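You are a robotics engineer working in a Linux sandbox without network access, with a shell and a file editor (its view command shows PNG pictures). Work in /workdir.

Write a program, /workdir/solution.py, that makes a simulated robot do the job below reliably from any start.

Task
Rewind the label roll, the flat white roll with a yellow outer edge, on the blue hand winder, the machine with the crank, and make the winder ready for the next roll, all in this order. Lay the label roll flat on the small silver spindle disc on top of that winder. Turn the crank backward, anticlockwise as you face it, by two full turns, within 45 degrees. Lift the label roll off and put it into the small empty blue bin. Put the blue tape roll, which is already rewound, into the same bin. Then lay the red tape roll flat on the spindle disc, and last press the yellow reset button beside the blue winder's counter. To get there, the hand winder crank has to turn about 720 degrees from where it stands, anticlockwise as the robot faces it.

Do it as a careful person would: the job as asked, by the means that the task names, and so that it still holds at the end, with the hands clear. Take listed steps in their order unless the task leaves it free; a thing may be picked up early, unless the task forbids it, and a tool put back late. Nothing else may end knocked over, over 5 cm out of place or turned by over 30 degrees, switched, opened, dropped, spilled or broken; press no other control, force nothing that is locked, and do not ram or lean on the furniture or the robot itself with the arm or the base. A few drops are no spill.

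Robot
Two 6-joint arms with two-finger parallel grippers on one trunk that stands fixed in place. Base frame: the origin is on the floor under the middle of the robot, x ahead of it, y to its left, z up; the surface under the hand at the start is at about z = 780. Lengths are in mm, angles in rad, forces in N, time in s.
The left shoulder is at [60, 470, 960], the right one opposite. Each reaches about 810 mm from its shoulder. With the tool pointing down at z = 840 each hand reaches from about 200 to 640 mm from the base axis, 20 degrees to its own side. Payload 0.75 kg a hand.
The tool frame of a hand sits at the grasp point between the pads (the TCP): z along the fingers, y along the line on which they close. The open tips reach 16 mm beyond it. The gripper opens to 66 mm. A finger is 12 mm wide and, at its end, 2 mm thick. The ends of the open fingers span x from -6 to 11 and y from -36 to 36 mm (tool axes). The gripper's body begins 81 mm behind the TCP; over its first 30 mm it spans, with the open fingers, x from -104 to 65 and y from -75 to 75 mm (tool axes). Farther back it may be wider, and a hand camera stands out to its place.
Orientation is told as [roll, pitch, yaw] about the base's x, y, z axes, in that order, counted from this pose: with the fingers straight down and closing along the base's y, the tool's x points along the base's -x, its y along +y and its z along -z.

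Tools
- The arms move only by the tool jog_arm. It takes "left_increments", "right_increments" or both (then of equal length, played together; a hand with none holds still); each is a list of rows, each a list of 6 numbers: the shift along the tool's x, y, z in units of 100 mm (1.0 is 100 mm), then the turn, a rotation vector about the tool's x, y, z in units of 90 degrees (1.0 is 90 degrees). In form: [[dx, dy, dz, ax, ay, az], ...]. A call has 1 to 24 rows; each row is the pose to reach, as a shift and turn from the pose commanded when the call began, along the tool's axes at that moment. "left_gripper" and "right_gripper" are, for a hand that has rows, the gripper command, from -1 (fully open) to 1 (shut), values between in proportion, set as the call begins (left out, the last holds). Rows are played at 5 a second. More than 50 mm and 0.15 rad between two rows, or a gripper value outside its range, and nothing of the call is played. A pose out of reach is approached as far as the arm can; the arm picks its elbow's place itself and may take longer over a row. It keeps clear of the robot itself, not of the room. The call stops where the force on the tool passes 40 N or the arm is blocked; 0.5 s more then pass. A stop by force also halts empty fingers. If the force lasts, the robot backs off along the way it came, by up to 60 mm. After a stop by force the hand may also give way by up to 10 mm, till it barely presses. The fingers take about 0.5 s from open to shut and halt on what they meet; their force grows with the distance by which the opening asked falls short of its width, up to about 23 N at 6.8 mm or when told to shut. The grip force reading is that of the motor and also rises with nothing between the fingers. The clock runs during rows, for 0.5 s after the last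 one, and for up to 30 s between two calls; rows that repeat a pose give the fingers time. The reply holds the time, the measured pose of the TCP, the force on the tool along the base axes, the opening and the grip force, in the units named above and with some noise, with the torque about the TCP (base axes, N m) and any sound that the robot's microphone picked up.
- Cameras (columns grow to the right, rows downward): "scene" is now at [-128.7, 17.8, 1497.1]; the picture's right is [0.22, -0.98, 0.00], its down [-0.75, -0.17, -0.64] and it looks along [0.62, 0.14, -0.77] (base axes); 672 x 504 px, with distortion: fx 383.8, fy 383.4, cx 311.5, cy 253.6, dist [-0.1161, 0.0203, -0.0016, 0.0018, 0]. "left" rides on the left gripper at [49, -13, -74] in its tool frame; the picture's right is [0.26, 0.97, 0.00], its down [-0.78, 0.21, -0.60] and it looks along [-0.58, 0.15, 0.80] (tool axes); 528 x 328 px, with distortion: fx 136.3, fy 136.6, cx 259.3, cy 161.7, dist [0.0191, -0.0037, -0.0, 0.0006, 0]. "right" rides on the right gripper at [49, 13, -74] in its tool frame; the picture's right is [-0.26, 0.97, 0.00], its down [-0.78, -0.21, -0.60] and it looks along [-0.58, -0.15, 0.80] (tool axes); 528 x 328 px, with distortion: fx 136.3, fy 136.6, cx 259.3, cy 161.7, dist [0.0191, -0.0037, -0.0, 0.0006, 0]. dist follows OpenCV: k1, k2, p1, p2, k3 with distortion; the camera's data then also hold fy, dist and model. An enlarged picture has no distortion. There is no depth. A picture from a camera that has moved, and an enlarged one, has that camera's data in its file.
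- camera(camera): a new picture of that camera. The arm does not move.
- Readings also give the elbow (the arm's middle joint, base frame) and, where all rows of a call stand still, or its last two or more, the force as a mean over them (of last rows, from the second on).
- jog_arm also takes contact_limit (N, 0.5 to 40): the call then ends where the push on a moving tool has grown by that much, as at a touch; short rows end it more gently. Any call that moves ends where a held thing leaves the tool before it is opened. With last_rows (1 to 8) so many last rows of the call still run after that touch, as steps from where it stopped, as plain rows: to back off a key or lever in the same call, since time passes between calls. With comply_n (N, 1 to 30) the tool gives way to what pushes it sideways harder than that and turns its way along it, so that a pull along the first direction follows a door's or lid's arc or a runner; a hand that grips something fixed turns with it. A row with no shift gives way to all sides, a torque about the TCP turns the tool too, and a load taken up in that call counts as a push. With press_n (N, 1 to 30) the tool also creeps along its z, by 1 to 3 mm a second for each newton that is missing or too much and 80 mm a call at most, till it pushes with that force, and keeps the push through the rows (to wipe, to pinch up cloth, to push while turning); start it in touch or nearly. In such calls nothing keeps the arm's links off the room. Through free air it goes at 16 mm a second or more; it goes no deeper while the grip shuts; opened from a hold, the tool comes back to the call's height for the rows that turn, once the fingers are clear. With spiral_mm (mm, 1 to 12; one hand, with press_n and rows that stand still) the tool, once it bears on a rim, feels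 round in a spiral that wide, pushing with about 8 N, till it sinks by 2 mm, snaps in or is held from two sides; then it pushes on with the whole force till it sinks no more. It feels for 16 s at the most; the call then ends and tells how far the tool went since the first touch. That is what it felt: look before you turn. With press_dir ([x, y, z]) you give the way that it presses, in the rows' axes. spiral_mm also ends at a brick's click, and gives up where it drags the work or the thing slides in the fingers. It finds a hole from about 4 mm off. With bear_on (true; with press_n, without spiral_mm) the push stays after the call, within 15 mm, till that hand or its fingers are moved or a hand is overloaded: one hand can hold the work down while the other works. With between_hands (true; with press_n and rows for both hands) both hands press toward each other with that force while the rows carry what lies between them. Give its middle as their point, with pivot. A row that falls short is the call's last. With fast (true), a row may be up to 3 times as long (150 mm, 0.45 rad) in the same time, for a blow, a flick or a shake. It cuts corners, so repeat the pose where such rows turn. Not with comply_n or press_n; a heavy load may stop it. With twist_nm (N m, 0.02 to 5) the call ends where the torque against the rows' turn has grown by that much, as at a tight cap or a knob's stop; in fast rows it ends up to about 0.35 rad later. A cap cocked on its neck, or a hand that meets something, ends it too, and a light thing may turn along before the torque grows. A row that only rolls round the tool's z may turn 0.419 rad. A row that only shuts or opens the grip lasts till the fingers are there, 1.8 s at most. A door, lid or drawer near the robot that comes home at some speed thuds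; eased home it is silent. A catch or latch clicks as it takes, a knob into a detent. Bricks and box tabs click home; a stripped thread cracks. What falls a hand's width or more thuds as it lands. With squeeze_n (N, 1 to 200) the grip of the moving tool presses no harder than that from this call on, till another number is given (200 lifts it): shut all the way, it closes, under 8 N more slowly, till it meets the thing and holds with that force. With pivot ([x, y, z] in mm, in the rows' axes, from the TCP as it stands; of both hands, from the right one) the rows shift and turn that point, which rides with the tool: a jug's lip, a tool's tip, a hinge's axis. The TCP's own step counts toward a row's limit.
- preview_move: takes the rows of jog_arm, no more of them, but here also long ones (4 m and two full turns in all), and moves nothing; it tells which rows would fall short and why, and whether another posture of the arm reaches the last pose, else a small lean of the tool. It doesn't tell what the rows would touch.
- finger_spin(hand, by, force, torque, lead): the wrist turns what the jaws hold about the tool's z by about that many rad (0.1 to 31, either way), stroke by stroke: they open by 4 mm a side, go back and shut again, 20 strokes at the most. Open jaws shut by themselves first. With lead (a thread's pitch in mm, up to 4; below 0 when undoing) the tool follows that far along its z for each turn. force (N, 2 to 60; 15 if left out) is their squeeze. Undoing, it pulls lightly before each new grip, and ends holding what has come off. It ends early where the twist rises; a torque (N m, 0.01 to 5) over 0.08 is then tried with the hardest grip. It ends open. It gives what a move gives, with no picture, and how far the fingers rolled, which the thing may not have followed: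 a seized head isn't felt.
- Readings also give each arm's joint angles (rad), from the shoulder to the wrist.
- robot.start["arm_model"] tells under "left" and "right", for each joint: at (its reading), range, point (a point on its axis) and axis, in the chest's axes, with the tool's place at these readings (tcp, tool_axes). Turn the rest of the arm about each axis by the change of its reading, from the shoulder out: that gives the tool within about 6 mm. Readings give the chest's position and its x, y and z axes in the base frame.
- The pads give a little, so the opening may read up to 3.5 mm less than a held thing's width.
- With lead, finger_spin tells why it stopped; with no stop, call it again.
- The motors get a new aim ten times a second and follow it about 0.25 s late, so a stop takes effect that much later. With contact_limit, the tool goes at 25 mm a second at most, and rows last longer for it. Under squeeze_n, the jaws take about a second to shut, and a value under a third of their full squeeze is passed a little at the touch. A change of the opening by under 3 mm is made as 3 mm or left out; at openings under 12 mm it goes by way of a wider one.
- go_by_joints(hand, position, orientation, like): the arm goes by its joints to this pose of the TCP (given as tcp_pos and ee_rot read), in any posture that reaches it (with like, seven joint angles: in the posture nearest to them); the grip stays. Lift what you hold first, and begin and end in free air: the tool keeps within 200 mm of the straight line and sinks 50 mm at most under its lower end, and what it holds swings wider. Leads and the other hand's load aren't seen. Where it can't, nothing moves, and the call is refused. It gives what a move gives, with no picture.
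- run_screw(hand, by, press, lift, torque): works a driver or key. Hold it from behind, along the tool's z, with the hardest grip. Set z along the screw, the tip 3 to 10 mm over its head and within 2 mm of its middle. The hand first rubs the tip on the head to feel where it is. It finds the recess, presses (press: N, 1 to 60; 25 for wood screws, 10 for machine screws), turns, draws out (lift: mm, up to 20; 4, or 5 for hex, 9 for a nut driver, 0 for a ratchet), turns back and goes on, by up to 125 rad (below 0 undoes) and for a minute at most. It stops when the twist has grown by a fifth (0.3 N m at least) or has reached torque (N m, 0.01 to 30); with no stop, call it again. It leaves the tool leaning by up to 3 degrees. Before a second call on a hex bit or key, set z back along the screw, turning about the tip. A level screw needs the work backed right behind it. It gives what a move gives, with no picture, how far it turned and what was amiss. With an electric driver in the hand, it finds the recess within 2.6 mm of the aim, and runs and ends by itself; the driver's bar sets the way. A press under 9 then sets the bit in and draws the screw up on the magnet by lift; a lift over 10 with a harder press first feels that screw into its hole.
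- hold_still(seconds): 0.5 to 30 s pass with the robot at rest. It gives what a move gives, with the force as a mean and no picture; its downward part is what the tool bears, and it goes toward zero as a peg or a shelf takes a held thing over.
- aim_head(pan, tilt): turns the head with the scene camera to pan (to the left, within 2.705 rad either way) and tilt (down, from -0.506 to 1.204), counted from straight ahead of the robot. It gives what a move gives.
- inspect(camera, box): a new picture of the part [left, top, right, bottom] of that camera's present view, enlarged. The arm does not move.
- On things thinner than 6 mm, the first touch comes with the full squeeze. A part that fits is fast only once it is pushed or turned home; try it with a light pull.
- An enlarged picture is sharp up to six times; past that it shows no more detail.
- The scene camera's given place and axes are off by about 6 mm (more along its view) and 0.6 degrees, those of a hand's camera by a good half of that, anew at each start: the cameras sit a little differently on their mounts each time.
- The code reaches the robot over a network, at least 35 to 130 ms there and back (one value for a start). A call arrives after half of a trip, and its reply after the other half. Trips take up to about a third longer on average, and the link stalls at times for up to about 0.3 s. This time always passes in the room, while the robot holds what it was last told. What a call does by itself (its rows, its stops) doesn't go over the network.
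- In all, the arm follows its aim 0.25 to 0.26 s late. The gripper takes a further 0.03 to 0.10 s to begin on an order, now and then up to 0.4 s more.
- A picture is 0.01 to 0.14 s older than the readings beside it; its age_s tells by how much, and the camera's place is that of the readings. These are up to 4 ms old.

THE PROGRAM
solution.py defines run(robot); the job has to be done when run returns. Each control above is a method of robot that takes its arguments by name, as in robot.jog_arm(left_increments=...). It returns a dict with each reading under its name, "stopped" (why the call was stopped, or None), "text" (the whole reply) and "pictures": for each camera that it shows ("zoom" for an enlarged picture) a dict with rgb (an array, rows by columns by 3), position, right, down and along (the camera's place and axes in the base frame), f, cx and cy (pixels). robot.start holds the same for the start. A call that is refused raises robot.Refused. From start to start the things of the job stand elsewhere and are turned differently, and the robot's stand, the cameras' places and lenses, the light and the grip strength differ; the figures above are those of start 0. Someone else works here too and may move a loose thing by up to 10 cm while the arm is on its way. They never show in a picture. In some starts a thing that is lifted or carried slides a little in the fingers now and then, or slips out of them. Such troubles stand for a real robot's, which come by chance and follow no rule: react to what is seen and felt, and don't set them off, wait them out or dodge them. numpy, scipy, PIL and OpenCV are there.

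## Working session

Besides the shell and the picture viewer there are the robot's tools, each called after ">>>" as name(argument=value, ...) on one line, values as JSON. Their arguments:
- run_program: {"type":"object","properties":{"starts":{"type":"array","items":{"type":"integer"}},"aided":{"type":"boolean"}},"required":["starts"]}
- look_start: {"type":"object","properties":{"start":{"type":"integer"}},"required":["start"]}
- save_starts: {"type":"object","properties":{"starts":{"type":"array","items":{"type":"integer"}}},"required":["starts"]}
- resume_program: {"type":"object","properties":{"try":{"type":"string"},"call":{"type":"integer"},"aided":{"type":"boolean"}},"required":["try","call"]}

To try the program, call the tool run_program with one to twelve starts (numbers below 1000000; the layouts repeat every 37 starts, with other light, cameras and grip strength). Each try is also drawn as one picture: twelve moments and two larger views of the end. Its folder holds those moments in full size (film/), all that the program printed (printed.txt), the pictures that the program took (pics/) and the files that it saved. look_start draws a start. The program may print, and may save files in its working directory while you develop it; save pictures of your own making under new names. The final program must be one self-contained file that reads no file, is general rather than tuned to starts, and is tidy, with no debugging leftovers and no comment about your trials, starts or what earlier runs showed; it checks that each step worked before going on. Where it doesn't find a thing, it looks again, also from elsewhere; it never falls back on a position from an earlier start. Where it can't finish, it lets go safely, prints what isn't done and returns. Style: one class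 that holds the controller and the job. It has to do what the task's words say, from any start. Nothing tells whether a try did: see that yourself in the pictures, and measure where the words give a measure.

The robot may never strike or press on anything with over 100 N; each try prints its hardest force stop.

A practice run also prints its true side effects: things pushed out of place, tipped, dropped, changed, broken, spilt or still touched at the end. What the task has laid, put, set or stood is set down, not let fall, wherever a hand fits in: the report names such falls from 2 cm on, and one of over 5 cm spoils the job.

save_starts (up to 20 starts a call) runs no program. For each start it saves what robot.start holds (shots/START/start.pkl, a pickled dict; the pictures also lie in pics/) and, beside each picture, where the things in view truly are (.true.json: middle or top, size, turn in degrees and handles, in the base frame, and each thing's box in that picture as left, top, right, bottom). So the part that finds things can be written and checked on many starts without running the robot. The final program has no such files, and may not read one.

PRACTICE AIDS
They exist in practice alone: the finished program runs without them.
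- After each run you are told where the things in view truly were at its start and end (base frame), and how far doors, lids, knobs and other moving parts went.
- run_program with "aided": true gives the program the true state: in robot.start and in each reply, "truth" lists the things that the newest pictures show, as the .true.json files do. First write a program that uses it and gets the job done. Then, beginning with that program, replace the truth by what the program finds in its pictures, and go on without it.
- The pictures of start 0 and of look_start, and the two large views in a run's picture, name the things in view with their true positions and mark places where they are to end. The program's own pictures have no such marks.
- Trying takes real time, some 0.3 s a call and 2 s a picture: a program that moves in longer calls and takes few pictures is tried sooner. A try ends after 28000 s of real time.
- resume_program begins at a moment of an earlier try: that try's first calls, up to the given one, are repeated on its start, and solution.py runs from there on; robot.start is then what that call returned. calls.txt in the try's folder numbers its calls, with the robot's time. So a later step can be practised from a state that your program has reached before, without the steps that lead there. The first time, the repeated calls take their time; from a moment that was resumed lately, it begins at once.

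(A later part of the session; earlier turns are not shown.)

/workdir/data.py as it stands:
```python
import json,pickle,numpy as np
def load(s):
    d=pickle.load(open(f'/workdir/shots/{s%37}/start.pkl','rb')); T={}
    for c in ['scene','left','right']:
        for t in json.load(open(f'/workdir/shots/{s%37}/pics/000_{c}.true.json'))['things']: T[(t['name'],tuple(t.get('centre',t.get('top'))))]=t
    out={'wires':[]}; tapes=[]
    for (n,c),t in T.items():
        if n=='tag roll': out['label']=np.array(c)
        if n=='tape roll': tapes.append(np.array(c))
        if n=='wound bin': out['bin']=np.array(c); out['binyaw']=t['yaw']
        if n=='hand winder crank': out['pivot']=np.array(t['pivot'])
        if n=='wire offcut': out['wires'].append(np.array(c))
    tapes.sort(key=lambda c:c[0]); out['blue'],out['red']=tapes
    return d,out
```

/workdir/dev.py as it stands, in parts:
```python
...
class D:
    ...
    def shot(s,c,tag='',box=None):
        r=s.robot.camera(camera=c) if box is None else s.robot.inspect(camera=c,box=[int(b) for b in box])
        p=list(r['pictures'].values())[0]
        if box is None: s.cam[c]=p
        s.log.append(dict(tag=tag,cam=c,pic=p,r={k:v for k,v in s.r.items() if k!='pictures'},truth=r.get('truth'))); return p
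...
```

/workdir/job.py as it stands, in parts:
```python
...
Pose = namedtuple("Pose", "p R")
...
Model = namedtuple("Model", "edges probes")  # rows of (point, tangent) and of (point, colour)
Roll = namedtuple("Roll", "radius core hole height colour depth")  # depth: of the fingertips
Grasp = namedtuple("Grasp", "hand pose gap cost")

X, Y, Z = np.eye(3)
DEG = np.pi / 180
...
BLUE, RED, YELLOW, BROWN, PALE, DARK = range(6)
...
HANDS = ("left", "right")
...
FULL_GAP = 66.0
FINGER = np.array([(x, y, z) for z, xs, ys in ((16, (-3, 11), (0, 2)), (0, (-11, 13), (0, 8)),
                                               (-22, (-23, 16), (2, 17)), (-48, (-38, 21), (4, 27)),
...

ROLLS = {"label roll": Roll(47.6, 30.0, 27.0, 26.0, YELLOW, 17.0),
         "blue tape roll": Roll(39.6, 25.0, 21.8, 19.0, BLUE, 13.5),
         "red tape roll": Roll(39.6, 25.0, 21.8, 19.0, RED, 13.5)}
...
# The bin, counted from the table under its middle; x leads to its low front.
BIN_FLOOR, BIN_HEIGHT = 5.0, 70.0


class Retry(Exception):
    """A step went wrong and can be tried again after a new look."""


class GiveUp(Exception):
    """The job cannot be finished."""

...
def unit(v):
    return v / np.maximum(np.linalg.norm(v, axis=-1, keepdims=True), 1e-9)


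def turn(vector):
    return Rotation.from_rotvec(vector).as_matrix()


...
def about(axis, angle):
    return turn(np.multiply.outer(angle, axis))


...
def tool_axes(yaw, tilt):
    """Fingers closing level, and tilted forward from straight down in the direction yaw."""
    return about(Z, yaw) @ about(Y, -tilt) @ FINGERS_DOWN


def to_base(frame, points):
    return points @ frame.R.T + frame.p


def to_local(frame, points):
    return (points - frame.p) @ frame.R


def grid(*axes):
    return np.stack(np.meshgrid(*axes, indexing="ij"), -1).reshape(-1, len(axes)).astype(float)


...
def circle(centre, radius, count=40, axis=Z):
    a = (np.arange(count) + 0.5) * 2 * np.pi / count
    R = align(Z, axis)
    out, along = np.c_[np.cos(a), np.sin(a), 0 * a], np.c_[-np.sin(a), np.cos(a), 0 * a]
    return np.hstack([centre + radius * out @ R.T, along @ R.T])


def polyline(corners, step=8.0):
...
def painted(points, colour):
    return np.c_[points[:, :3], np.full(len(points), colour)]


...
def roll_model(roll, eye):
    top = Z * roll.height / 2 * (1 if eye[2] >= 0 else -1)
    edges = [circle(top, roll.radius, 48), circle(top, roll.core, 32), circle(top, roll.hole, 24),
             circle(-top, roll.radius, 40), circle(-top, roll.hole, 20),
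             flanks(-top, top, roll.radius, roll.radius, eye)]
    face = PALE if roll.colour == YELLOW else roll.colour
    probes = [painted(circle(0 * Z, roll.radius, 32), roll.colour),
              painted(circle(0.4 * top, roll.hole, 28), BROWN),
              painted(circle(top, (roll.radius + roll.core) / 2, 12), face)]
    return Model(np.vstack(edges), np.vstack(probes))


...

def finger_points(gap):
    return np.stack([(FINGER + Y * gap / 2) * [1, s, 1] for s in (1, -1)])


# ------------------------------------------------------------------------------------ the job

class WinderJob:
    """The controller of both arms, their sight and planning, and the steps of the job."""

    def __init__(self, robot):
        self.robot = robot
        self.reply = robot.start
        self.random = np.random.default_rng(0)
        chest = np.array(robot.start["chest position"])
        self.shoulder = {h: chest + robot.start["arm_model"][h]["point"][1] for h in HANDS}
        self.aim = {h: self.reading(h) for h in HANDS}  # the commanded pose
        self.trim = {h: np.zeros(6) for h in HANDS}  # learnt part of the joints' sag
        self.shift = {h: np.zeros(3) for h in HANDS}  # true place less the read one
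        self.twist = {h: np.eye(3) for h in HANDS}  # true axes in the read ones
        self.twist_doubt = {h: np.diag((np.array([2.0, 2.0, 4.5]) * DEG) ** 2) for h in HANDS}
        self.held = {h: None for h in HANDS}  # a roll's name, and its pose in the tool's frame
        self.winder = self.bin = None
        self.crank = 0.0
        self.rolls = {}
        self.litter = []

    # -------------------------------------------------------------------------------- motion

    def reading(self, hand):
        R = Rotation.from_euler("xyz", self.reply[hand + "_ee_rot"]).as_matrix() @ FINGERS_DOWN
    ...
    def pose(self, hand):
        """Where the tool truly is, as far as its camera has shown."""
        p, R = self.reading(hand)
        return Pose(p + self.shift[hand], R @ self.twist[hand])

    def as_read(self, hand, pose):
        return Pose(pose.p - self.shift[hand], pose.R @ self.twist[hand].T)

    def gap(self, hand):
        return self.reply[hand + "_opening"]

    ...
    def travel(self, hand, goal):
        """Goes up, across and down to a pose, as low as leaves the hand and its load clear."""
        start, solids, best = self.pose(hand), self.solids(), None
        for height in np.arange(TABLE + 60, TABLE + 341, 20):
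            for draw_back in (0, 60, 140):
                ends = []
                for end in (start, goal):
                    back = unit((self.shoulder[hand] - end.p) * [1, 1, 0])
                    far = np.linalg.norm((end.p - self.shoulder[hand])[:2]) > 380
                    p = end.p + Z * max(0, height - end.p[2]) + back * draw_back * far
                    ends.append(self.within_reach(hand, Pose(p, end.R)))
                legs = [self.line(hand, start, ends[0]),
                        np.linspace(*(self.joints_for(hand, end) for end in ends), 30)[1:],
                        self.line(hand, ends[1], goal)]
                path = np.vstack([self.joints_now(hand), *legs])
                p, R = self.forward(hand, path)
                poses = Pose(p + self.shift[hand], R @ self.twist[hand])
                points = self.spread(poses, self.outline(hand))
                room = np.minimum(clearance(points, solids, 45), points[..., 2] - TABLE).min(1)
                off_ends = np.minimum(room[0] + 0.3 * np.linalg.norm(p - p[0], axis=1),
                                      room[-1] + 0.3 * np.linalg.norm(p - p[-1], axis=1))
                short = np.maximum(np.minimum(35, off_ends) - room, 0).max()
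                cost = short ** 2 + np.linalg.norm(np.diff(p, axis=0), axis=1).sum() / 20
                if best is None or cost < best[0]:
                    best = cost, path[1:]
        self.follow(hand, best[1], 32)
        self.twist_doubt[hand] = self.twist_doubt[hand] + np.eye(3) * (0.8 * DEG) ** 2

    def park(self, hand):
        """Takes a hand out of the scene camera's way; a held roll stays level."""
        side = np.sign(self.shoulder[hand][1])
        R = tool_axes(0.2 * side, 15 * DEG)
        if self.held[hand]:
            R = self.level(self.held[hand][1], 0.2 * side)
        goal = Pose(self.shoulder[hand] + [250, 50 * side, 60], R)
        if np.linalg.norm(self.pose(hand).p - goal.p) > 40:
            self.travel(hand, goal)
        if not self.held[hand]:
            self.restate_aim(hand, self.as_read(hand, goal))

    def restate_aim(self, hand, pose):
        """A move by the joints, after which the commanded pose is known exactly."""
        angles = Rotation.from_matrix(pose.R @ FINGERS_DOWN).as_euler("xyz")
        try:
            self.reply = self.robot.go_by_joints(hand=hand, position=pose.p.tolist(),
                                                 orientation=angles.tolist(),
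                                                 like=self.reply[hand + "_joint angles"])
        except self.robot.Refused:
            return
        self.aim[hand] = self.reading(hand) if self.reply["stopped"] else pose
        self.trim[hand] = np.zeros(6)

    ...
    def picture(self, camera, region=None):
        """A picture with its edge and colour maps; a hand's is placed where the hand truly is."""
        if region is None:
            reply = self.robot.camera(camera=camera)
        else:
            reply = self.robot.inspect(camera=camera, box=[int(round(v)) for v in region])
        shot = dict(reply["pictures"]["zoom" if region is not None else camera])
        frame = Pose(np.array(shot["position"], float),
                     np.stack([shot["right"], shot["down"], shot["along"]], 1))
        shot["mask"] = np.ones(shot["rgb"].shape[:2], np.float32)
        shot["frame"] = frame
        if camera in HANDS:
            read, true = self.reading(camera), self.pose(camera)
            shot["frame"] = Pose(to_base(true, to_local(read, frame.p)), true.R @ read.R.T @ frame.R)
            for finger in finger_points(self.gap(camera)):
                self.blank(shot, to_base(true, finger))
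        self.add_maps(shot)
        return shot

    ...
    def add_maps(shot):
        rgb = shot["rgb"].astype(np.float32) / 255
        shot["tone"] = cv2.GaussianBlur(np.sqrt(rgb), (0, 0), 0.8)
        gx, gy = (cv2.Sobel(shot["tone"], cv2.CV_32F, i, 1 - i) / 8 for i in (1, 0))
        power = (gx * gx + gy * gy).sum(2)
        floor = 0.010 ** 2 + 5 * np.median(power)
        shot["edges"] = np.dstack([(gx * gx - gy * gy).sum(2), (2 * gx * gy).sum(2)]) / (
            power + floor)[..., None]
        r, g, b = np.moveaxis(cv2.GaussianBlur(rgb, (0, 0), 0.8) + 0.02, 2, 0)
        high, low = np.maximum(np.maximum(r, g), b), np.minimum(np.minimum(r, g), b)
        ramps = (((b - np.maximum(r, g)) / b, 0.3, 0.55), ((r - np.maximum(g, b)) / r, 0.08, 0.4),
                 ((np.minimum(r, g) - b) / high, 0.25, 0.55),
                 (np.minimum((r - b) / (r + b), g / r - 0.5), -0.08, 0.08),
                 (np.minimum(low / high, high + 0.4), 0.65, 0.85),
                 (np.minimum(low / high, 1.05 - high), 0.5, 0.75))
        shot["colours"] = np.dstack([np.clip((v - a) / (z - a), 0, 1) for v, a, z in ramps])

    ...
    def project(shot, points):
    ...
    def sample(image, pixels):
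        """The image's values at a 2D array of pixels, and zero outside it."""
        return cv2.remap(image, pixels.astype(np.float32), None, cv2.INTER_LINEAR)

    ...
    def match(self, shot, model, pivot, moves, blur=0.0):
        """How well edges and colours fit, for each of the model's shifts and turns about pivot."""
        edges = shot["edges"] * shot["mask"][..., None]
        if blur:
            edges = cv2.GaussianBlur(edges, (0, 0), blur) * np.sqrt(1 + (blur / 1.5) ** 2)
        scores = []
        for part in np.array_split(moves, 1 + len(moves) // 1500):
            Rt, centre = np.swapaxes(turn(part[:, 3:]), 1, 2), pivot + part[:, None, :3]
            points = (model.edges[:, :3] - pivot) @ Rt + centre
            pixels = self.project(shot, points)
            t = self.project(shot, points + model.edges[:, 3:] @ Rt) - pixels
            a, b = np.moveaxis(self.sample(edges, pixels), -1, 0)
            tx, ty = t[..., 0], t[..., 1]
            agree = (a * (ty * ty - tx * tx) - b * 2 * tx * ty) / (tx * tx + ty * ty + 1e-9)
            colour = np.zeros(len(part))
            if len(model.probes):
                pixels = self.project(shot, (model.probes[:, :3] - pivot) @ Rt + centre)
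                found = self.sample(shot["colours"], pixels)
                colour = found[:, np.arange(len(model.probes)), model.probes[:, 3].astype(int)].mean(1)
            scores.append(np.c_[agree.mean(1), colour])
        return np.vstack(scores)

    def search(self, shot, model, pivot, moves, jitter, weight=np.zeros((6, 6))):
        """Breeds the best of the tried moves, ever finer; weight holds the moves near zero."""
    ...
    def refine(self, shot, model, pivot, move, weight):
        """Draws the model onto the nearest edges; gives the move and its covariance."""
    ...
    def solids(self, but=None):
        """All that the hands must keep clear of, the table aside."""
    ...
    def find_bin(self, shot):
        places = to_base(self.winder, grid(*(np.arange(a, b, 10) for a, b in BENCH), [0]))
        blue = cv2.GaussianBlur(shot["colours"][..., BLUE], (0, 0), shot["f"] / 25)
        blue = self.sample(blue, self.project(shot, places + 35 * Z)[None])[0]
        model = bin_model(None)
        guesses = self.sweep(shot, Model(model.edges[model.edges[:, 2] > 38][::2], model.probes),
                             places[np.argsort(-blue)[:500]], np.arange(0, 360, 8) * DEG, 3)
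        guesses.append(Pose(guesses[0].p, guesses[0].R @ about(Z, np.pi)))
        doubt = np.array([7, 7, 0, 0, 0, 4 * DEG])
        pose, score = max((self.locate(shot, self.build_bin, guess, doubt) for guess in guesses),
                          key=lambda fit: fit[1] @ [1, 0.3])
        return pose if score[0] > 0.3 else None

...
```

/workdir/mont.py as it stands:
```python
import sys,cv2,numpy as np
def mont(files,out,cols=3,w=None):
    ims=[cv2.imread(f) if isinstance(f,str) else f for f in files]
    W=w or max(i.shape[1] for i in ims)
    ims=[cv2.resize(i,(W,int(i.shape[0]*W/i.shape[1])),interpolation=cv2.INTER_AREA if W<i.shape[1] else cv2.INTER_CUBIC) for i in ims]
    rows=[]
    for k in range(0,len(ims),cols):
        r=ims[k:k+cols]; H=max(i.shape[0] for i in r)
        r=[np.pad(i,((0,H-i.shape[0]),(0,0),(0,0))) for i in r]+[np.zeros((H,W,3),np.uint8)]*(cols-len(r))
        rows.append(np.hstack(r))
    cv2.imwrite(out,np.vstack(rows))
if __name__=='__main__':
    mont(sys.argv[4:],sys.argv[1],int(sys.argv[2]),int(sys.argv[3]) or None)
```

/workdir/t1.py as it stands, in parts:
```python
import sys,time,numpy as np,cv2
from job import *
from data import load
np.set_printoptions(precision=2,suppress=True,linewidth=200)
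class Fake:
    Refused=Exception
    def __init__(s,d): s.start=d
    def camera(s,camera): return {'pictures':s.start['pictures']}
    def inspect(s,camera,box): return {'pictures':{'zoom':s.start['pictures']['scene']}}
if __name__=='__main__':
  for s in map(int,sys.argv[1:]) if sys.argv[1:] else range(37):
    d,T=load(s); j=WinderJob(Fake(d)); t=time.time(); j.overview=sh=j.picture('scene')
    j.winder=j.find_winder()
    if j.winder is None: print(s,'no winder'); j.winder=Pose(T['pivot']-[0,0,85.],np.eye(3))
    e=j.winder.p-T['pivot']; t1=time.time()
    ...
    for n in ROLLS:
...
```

View /workdir/v/a.png

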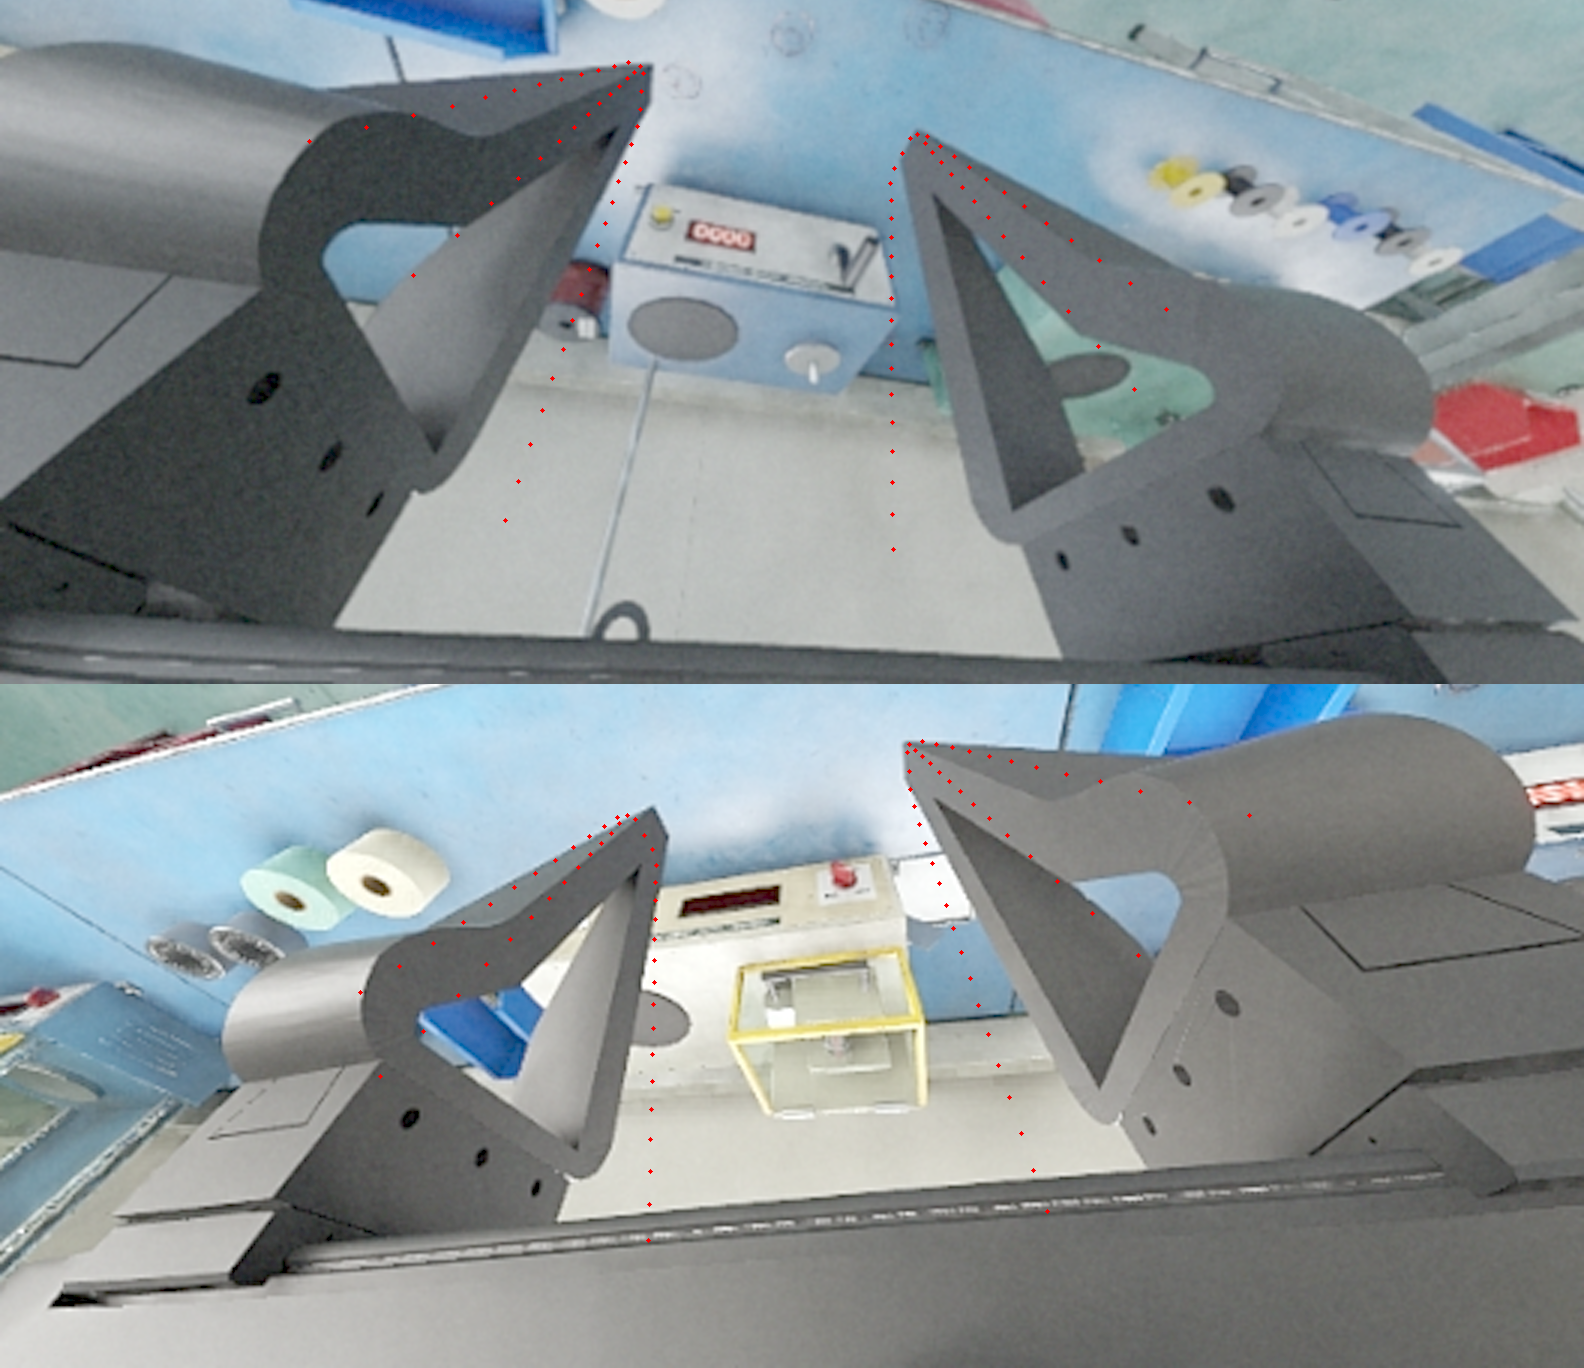

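```bash
cd /workdir; cat > t3.py <<'E'
from t1 import *
from mont import mont
from scipy.optimize import least_squares
S=[]
for s in range(37):
    d,T=load(s); j=WinderJob(Fake(d))
    for h in HANDS:
        sh=j.picture(h); P=j.pose(h); sh['mask'][:]=1
        sh['frame']=Pose(to_local(P,sh['frame'].p),P.R.T@sh['frame'].R); S.append(sh)
        for k in('rgb',): pass
sh=S[10]
def tri(a,b):
    uv=[(np.array(q)+[0,300])/3-.5 for q in(a,b)]
    f=lambda p:np.r_[j.project(sh,(p+Y*33)*[1,-1,1])-uv[0],j.project(sh,p+Y*33)-uv[1]]
    r=least_squares(f,np.zeros(3)); return r.x,r.fun
for a,b in [((652,65),(918,130)),((650,100),(903,160)),((455,465),(972,505)),((615,128),(935,195)),((433,455),(1013,512))]: print(tri(a,b))
def model(p):
    A=(p[0],0,p[1]);B=(p[2],0,p[3]);D=(p[4],p[5],-40);E=(p[6],p[7],-22);A2=(p[0],p[8],p[1])
    e=np.vstack([seg(A2,E,12),seg(A,B,5),seg(B,D,20)])
    e[:,1]+=33
    return np.vstack([e,e*[1,-1,1,1,-1,1]])
def seg(a,b,n):
    a,b=np.array(a,float),np.array(b,float); t=(np.arange(n)[:,None]+.5)/n
    return np.hstack([a+t*(b-a),np.tile(unit(b-a),(n,1))])
p=np.array([11,16,-1,16,-32,8,17,15,1.])
W=np.diag(np.array([2.5]*3+[.3*DEG]*3)**-2.)
Ms=np.zeros((len(S),6))
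for it in range(4):
    M=Model(model(p),np.zeros((0,4))); data=[]
    for i,sh in enumerate(S):
        piv=sh['frame'].p
        if it<2: Ms[i]=j.search(sh,M,piv,j.random.normal(size=(800,6))/np.sqrt(np.diag(W)),.5/np.sqrt(np.diag(W)),W)
        Ms[i]=j.refine(sh,M,piv,Ms[i],W)[0]
        mv=lambda m,P:j.project(sh,(P-piv)@turn(m[3:]).T+piv+m[:3])
        u=mv(Ms[i],M.edges[:,:3]); n=unit(mv(Ms[i],M.edges[:,:3]+M.edges[:,3:])-u)[:,::-1]*[1,-1]
        off=np.arange(-5,5.1,.25); t=j.sample(sh['tone'],u[:,None]+off[:,None]*n[:,None]); sl=np.linalg.norm(t[:,2:]-t[:,:-2],axis=2)
        data.append((u+off[1:-1][sl.argmax(1)][:,None]*n,n))
    def res(x):
        e=model(x[:9])[:,:3]; r=[]
        for sh,m,(tg,n) in zip(S,x[9:].reshape(-1,6),data):
            piv=sh['frame'].p; r+=[((j.project(sh,(e-piv)@turn(m[3:]).T+piv+m[:3])-tg)*n).sum(1),m*np.sqrt(np.diag(W))*.5]
        return np.concatenate(r)
    import scipy.sparse as sp
    n=len(M.edges)+6; pat=sp.hstack([np.ones((n*len(S),9)),sp.block_diag([np.ones((n,6))]*len(S))])
    r=least_squares(res,np.r_[p,Ms.ravel()],jac_sparsity=pat,loss='soft_l1',f_scale=.7,x_scale=np.r_[np.ones(9),np.tile(1/np.sqrt(np.diag(W)),len(S))],max_nfev=15)
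    p=r.x[:9]; Ms=r.x[9:].reshape(-1,6); print(p,np.median(np.abs(r.fun)),Ms.mean(0),Ms.std(0)/[1,1,1,DEG,DEG,DEG],flush=True)
M=Model(model(p),np.zeros((0,4)))
print(np.sort([j.match(sh,M,sh['frame'].p,m[None])[0,0] for sh,m in zip(S,Ms)]))
print(np.abs(Ms).max(0))
E
python3 t3.py
```

```text
(array([15.02, -3.65,  7.34]), array([ 0.05, -0.2 , -0.05,  0.22]))
(array([ 7.57, -4.  ,  6.33]), array([-0.01,  0.05,  0.01, -0.05]))
(array([-17.88,   3.82, -52.21]), array([ 0.12, -1.44, -0.19,  1.75]))
(array([ 8.72, -1.47, -8.29]), array([ 0.15, -0.67, -0.17,  0.76]))
(array([ -6.93,   2.24, -55.34]), array([-0.  ,  0.04,  0.01, -0.05]))
[  7.32  15.97  -0.89  15.9  -25.35   6.89  15.28  20.13   4.35] 0.28991196424977883 [-0.12 -0.53  0.45 -0.    0.   -0.  ] [3.16 2.31 3.72 0.43 0.49 0.26]
[  8.29  16.23  -1.25  16.29 -20.23   4.66  16.46  17.19   1.91] 0.22066646167862058 [ 0.03 -0.13  0.06  0.   -0.    0.  ] [3.26 2.3  3.77 0.2  0.22 0.38]
[  8.47  16.36  -1.25  16.27 -19.95   4.49  16.61  16.89   1.34] 0.22048678446071396 [ 0.01 -0.12  0.02  0.   -0.    0.  ] [3.26 2.33 3.74 0.23 0.24 0.38]
[  8.43  16.29  -1.23  16.24 -20.02   4.53  16.58  16.91   1.48] 0.22310348314680137 [ 0.02 -0.15  0.06  0.   -0.    0.  ] [3.25 2.34 3.72 0.21 0.23 0.39]
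[0.8  0.81 0.81 0.82 0.82 0.82 0.82 0.83 0.83 0.83 0.83 0.84 0.84 0.85 0.85 0.85 0.85 0.85 0.85 0.86 0.86 0.86 0.86 0.86 0.87 0.87 0.87 0.87 0.87 0.87 0.87 0.88 0.88 0.88 0.88 0.88 0.88 0.89 0.89
 0.89 0.89 0.89 0.89 0.89 0.89 0.89 0.9  0.9  0.9  0.9  0.9  0.9  0.9  0.9  0.9  0.91 0.91 0.91 0.91 0.91 0.91 0.91 0.91 0.91 0.92 0.92 0.92 0.92 0.92 0.93 0.93 0.93 0.94 0.96]
[ 8.93  5.72 10.16  0.01  0.01  0.04]
```

```bash
cd /workdir
python3 - <<'E'
s=open('job.py').read()
def rep(a,b,n=1):
    global s
    assert s.count(a)>=1,a
    s=s.replace(a,b) if n==0 else s.replace(a,b,n)
rep('''Grasp = namedtuple("Grasp", "hand pose gap cost")
''','''Load = namedtuple("Load", "hand name grip")  # grip: the tool's pose in the roll's frame
''')
a=s.index('FINGER = np.array'); b=s.index('ROLLS = {')
s=s[:a]+'''TIP = np.array([8.4, 0.0, 16.3])  # the fingertips' lowest corner when the tool tilts forward
# Rows of z, least and greatest x, least and greatest y; y counts outward from the pad.
FINGER = np.array([(-81, -32, 14, 6, 26), (-48, -24, 24, 4, 27), (-22, -14, 17, 2, 17),
                   (0, -6.5, 12, 0, 8), (16.3, -1.5, 8.4, 0, 2)])
FINGER_EDGES = (((16.6, 16.9, -22), (8.4, 1.5, 16.3)),
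                ((8.4, 0, 16.3), (-1.2, 0, 16.3), (-20, 4.5, -40)))
HAND_BOXES = (((-38, 20), np.arange(-75, 76, 15), (-81, -111)),  # finger rail
              ((32, 44, 54, 65), (-24, -8, 8, 24), (-72, -92)),  # hand camera
              ((-55, -70, -88, -106), (-22, 0, 22), (-81, -125)),  # camera bracket
              ((-28, 28), (-30, 30), (-130, -155, -180, -205, -230)))  # wrist

'''+s[b:]
rep('''BIN_FLOOR, BIN_HEIGHT = 5.0, 70.0
''','''BIN_FLOOR, BIN_HEIGHT = 5.0, 70.0

# Planning.
GRIPS = [(hand, tilt * DEG, side) for hand in HANDS for tilt in (2, 12, 22, 30, 38, 46) for side in (1, -1)]
YAWS = np.arange(0, 360, 10) * DEG
HOVER = 50.0  # above a grip, from where the hand looks and goes straight down
RELAY_COST, TOO_COSTLY = 6.0, 200.0
CRANK_TILT, CRANK_GRIP, CRANK_GAP = 27 * DEG, -76.0, 46.0
''')
rep('''def grid(*axes):''','''def compose(a, b):
    """The pose b, given in the frame a (or in many), in a's own outer frame."""
    return Pose(a.p + a.R @ b.p, a.R @ b.R)


def inverse(a):
    return Pose(-a.p @ a.R, a.R.T)


def raised(pose, height):
    return Pose(pose.p + height * Z, pose.R)


def lean_of(pose):
    return np.arccos(min(abs(pose.R[2, 2]), 1.0))


def spread(poses, points):
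    """The points as they lie in each of many poses."""
    return points @ np.swapaxes(poses.R, -1, -2) + poses.p[..., None, :]


def excess(value, limit, scale):
    return (np.maximum(value - limit, 0) / scale) ** 2


def grid(*axes):''')
a=s.index('def finger_points'); b=s.index('# ------------------------------------------------------------------------------------ the job')
s=s[:a]+'''def finger_points(gap):
    """Points along the edges of each of the two fingers."""
    zs = np.linspace(FINGER[0, 0], FINGER[-1, 0], 11)
    sections = np.stack([np.interp(zs, FINGER[:, 0], column) for column in FINGER.T], 1)
    points = np.vstack([sections[:, [i, j, 0]] for i in (1, 2) for j in (3, 4)])
    return np.stack([(points + Y * gap / 2) * [1, s, 1] for s in (1, -1)])


def finger_model(gap):
    edges = np.vstack([polyline(np.array(line) + Y * gap / 2, 2.5) for line in FINGER_EDGES])
    return Model(np.vstack([edges, edges * [1, -1, 1, 1, -1, 1]]), np.zeros((0, 4)))


def hand_points(gap):
    return np.vstack([*finger_points(gap), *(grid(*axes) for axes in HAND_BOXES)])


def wall_grip(roll, tilt, side):
    """The tool's pose in a roll's frame, with one finger in the hole and one outside."""
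    R = tool_axes(0.0, tilt)
    return Pose(np.array([0, side * ((roll.radius + roll.hole) / 2 - 1),
                          roll.height / 2 - roll.depth - (R @ TIP)[2]]), R)


def open_gap(roll):
    return roll.radius - roll.hole + 18


'''+s[b:]
rep('''        self.twist_doubt = {h: np.diag((np.array([2.0, 2.0, 4.5]) * DEG) ** 2) for h in HANDS}
        self.held = {h: None for h in HANDS}  # a roll's name, and its pose in the tool's frame
        self.winder = self.bin = None
        self.crank = 0.0
''','''        self.mount = {h: Pose(np.zeros(3), np.eye(3)) for h in HANDS}  # error of a camera's place
        self.load = None
        self.overview = self.winder = self.bin = None
        self.crank = 0.0  # anticlockwise from the top, with its full turns
''')
rep('''                points = self.spread(poses, self.outline(hand))''','''                points = spread(poses, outline)''')
rep('''        start, solids, best = self.pose(hand), self.solids(), None
''','''        start, solids, outline, best = self.pose(hand), self.solids(), self.outline(hand), None
''')
rep('''        self.twist_doubt[hand] = self.twist_doubt[hand] + np.eye(3) * (0.8 * DEG) ** 2
''','')
a=s.index('    def park(self'); b=s.index('    def restate_aim')
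s=s[:a]+'''    def holds(self, hand):
        return self.load is not None and self.load.hand == hand

    def outline(self, hand):
        """Points of a hand and its load, in the tool's frame."""
        points = hand_points(self.gap(hand))
        if not self.holds(hand):
            return points
        roll = ROLLS[self.load.name]
        rims = np.vstack([circle(-Z * roll.height / 2, r, 24)[:, :3] for r in (roll.radius, roll.hole)])
        return np.vstack([points, to_local(self.load.grip, rims)])

    def park(self, hand):
        """Takes a hand out of the scene camera's way; a held roll stays level and over the bench."""
        side = np.sign(self.shoulder[hand][1])
        if self.holds(hand):
            place = Pose(self.shoulder[hand] + [370, -50 * side, -90], about(Z, -0.1 * side))
            self.travel(hand, compose(place, self.load.grip))
            return
        goal = Pose(self.shoulder[hand] + [260, 30 * side, 40], tool_axes(0.1 * side, 15 * DEG))
        if np.linalg.norm(self.pose(hand).p - goal.p) > 60:
            self.travel(hand, goal)
            self.restate_aim(hand, self.as_read(hand, goal))

'''+s[b:]
rep('''            shot["frame"] = Pose(to_base(true, to_local(read, frame.p)), true.R @ read.R.T @ frame.R)
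''','''            shot["frame"] = compose(compose(true, self.mount[camera]), compose(inverse(read), frame))
''')
rep('''            colour = np.zeros(len(part))
            if len(model.probes):
                pixels = self.project(shot, (model.probes[:, :3] - pivot) @ Rt + centre)
                found = self.sample(shot["colours"], pixels)
                colour = found[:, np.arange(len(model.probes)), model.probes[:, 3].astype(int)].mean(1)
            scores.append(np.c_[agree.mean(1), colour])
''','''            colour, wanted = np.ones(len(part)), np.unique(model.probes[:, 3]).astype(int)
            for k in wanted:
                pixels = self.project(shot, (model.probes[model.probes[:, 3] == k, :3] - pivot) @ Rt + centre)
                colour *= (0.03 + 0.97 * self.sample(shot["colours"][k], pixels).mean(1)) ** (1 / len(wanted))
            scores.append(np.c_[agree.mean(1), colour])
''')
rep('''        shot["colours"] = np.dstack([np.clip((v - a) / (z - a), 0, 1) for v, a, z in ramps])''','''        shot["colours"] = [np.clip((v - a) / (z - a), 0, 1) for v, a, z in ramps]''')
rep('''shot["colours"][..., BLUE]''','''shot["colours"][BLUE]''')
rep('''    face = PALE if roll.colour == YELLOW else roll.colour
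    probes = [painted(circle(0 * Z, roll.radius, 32), roll.colour),
              painted(circle(0.4 * top, roll.hole, 28), BROWN),
              painted(circle(top, (roll.radius + roll.core) / 2, 12), face)]
''','''    face = PALE if roll.colour == YELLOW else roll.colour
    probes = [painted(circle(0.2 * top, roll.radius, 40), roll.colour),
              painted(circle(0.4 * top, roll.hole, 28), BROWN),
              painted(circle(top, (roll.radius + roll.core) / 2, 6), face)]
''')
open('job.py','w').write(s)
E
python3 t1.py 2>&1 | cut -c1-170
```

```text
0 W[-1. -6.] -0.3 B[-1. -1.] -0 l[-1. -3.][0.79 0.7 ] b[-2. -3.][0.68 0.58] r[-3. -2.][0.83 0.69]  1.3 0.7 1.5
1 W[ 3. 11.] 0.0 B[-3.  9.] -1 l[-2. 10.][0.92 0.75] b[-1. 10.][0.8  0.69] r[-3. 10.][0.88 0.9 ]  1.1 0.6 1.4
2 W[5. 6.] 0.1 B[-1.  5.] 0 l[2. 4.][0.82 0.74] b[4. 4.][0.76 0.6 ] r[4. 5.][0.87 0.83]  1.1 0.6 1.6
3 W[ 6. -9.] -0.3 B[-2. -6.] -1 l[ 1. -5.][0.85 0.68] b[112. -67.][0.7  0.16] r[ -0. -10.][0.7  0.79]  1.1 0.6 1.5
4 W[-15. -15.] -0.2 B[-11.  -3.] -1 l[-11.  -6.][0.89 0.73] b[-15.  -8.][0.77 0.51] r[-18.  -6.][0.82 0.8 ]  1.0 0.6 1.4
5 W[3. 3.] 0.4 B[2. 1.] 0 l[1. 2.][0.74 0.73] b[3. 3.][0.64 0.53] r[3. 2.][0.75 0.68]  1.0 0.6 1.4
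6 W[-19. -10.] 1.3 B[-9. -7.] 0 l[-10. -10.][0.8 0.7] b[-13. -10.][0.77 0.52] r[-13.  -8.][0.88 0.79]  1.0 0.5 1.3
7 W[23. -2.] -0.9 B[13. -6.] -0 l[12. -2.][0.75 0.69] b[15. -4.][0.64 0.56] r[17. -7.][0.84 0.74]  1.0 0.6 1.4
8 W[10. 19.] 0.7 B[ 6. 17.] -0 l[ 7. 19.][0.81 0.69] b[ 9. 18.][0.8  0.47] r[ 9. 18.][0.64 0.72]  1.0 0.6 1.2
9 W[10.  1.] -0.6 B[-2.  3.] -1 l[3. 3.][0.86 0.74] b[  98. -120.][0.83 0.17] r[-1. -1.][0.83 0.86]  1.0 0.5 1.4
10 W[11. -3.] 0.2 B[ 9. -3.] 0 l[ 9. -3.][0.76 0.7 ] b[12. -4.][0.72 0.48] r[13. -5.][0.89 0.83]  1.0 0.6 1.4
11 W[ 6. -5.] -0.1 B[ 7. -3.] 0 l[ 6. -4.][0.8  0.73] b[ 5. -4.][0.66 0.59] r[ 5. -3.][0.76 0.51]  1.1 0.6 1.4
12 W[-10.  -8.] 0.9 B[-5. -5.] 1 l[-5. -8.][0.91 0.76] b[-4. -5.][0.73 0.57] r[-3. -5.][0.84 0.7 ]  1.0 0.6 1.4
13 W[9. 5.] 0.5 B[6. 2.] 0 l[6. 3.][0.74 0.75] b[8. 3.][0.73 0.58] r[10.  4.][0.85 0.83]  1.1 0.6 1.5
14 W[ 1. -1.] 1.7 B[ 3. -7.] 1 l[ 0. -6.][0.76 0.69] b[ 4. -4.][0.75 0.62] r[ 8. -5.][0.84 0.81]  1.1 0.6 1.4
15 W[-7.  2.] 0.8 B[-3. -0.] 0 l[-5.  0.][0.84 0.69] b[-4.  1.][0.7  0.55] r[-2.  2.][0.89 0.82]  1.1 0.6 1.4
16 W[-4. 15.] -0.1 B[-5. 19.] 0 l[-0. 14.][0.8  0.75] b[-2. 17.][0.69 0.52] r[-4. 20.][0.84 0.69]  1.1 0.6 1.5
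17 W[-3. -2.] -0.5 B[-12.   1.] -1 l[-7.  1.][0.81 0.76] b[-8. -2.][0.8 0.6] r[-12.  -1.][0.88 0.88]  1.1 0.6 1.5
18 W[-9. 10.] 0.2 B[-38.  11.] 179 l[-10.   9.][0.75 0.67] b[-9.  9.][0.77 0.55] r[-10.  10.][0.86 0.76]  1.2 0.7 1.6
19 W[-3.  9.] 1.1 B[3. 5.] 1 l[0. 5.][0.81 0.75] b[1. 7.][0.63 0.54] r[5. 8.][0.88 0.82]  1.1 0.7 1.5
20 W[ 2. -0.] 0.5 B[ 0. -2.] -0 l[-1. -1.][0.69 0.75] b[ 1. -2.][0.63 0.55] r[ 2. -1.][0.74 0.86]  1.1 0.6 1.6
21 W[-7.  0.] 0.0 B[-2.  5.] -0 l[-3.  3.][0.86 0.7 ] b[-5.  3.][0.68 0.57] r[-6.  5.][0.83 0.68]  1.1 0.6 1.4
22 W[-2.  2.] 0.5 B[-4. -0.] -0 l[-6.  1.][0.89 0.76] b[-3.  1.][0.63 0.55] r[-1. -0.][0.8  0.89]  1.1 0.6 1.5
23 W[18.  3.] 0.4 B[14.  3.] 0 l[15.  4.][0.83 0.69] b[17.  2.][0.7  0.53] r[18.  2.][0.89 0.81]  1.1 0.6 1.5
24 W[-19.  -5.] 0.4 B[-10.   1.] 0 l[-13.  -5.][0.78 0.61] b[-16.  -3.][0.72 0.1 ] r[-18.  -1.][0.6  0.48]  1.1 0.6 1.5
25 W[7. 4.] 0.2 B[9. 7.] -0 l[8. 4.][0.85 0.72] b[9. 6.][0.66 0.38] r[9. 6.][0.73 0.75]  1.1 0.6 1.6
26 W[27.  8.] 0.4 B[17.  3.] 0 l[16.  5.][0.78 0.68] b[154. -19.][0.86 0.17] r[29.  4.][0.86 0.9 ]  1.2 0.7 1.6
27 W[ 16. -11.] 0.8 B[ 14. -13.] -0 l[ 11. -11.][0.77 0.73] b[ 17. -15.][0.64 0.65] r[ 21. -18.][0.88 0.84]  1.1 0.6 1.5
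28 W[-7. -9.] -0.2 B[-3. -6.] -0 l[-5. -7.][0.78 0.73] b[-6. -7.][0.73 0.5 ] r[-7. -5.][0.88 0.82]  1.0 0.6 1.4
29 W[7. 5.] 0.5 B[9. 7.] -0 l[8. 6.][0.9 0.7] b[163. -11.][0.85 0.16] r[10.  6.][0.85 0.83]  1.0 0.6 1.4
30 W[-2.  3.] 0.5 B[-5.  3.] 0 l[-2.  4.][0.82 0.59] b[-2.  3.][0.66 0.33] r[-2.  3.][0.81 0.5 ]  1.0 0.6 1.4
31 W[20. 17.] -0.6 B[ 4. 13.] -1 l[ 8. 16.][0.8  0.72] b[10. 15.][0.67 0.59] r[ 9. 15.][0.63 0.29]  1.1 0.6 1.4
32 W[ 9. -5.] 0.7 B[ 6. -9.] 1 l[ 5. -5.][0.77 0.68] b[ 9. -7.][0.67 0.55] r[11. -9.][0.86 0.72]  1.0 0.6 1.4
33 W[7. 4.] -1.2 B[-10.   4.] -1 l[-8.  7.][0.73 0.66] b[-3.  4.][0.77 0.43] r[-7.  2.][0.83 0.73]  1.0 0.6 1.5
34 W[-14.  -5.] -0.1 B[-8.  1.] 0 l[-9. -4.][0.8  0.74] b[-13.  -5.][0.75 0.44] r[-15.  -0.][0.88 0.76]  1.1 0.6 1.4
35 W[ 0. 11.] 0.8 B[-3. 10.] 0 l[-3. 10.][0.79 0.73] b[-1.  9.][0.76 0.63] r[ 0. 10.][0.9 0.9]  1.1 0.6 1.6
36 W[27. 17.] 0.8 B[14.  8.] 1 l[13. 11.][0.87 0.7 ] b[23. 13.][0.74 0.68] r[28.  9.][0.77 0.73]  1.2 0.6 1.5
```

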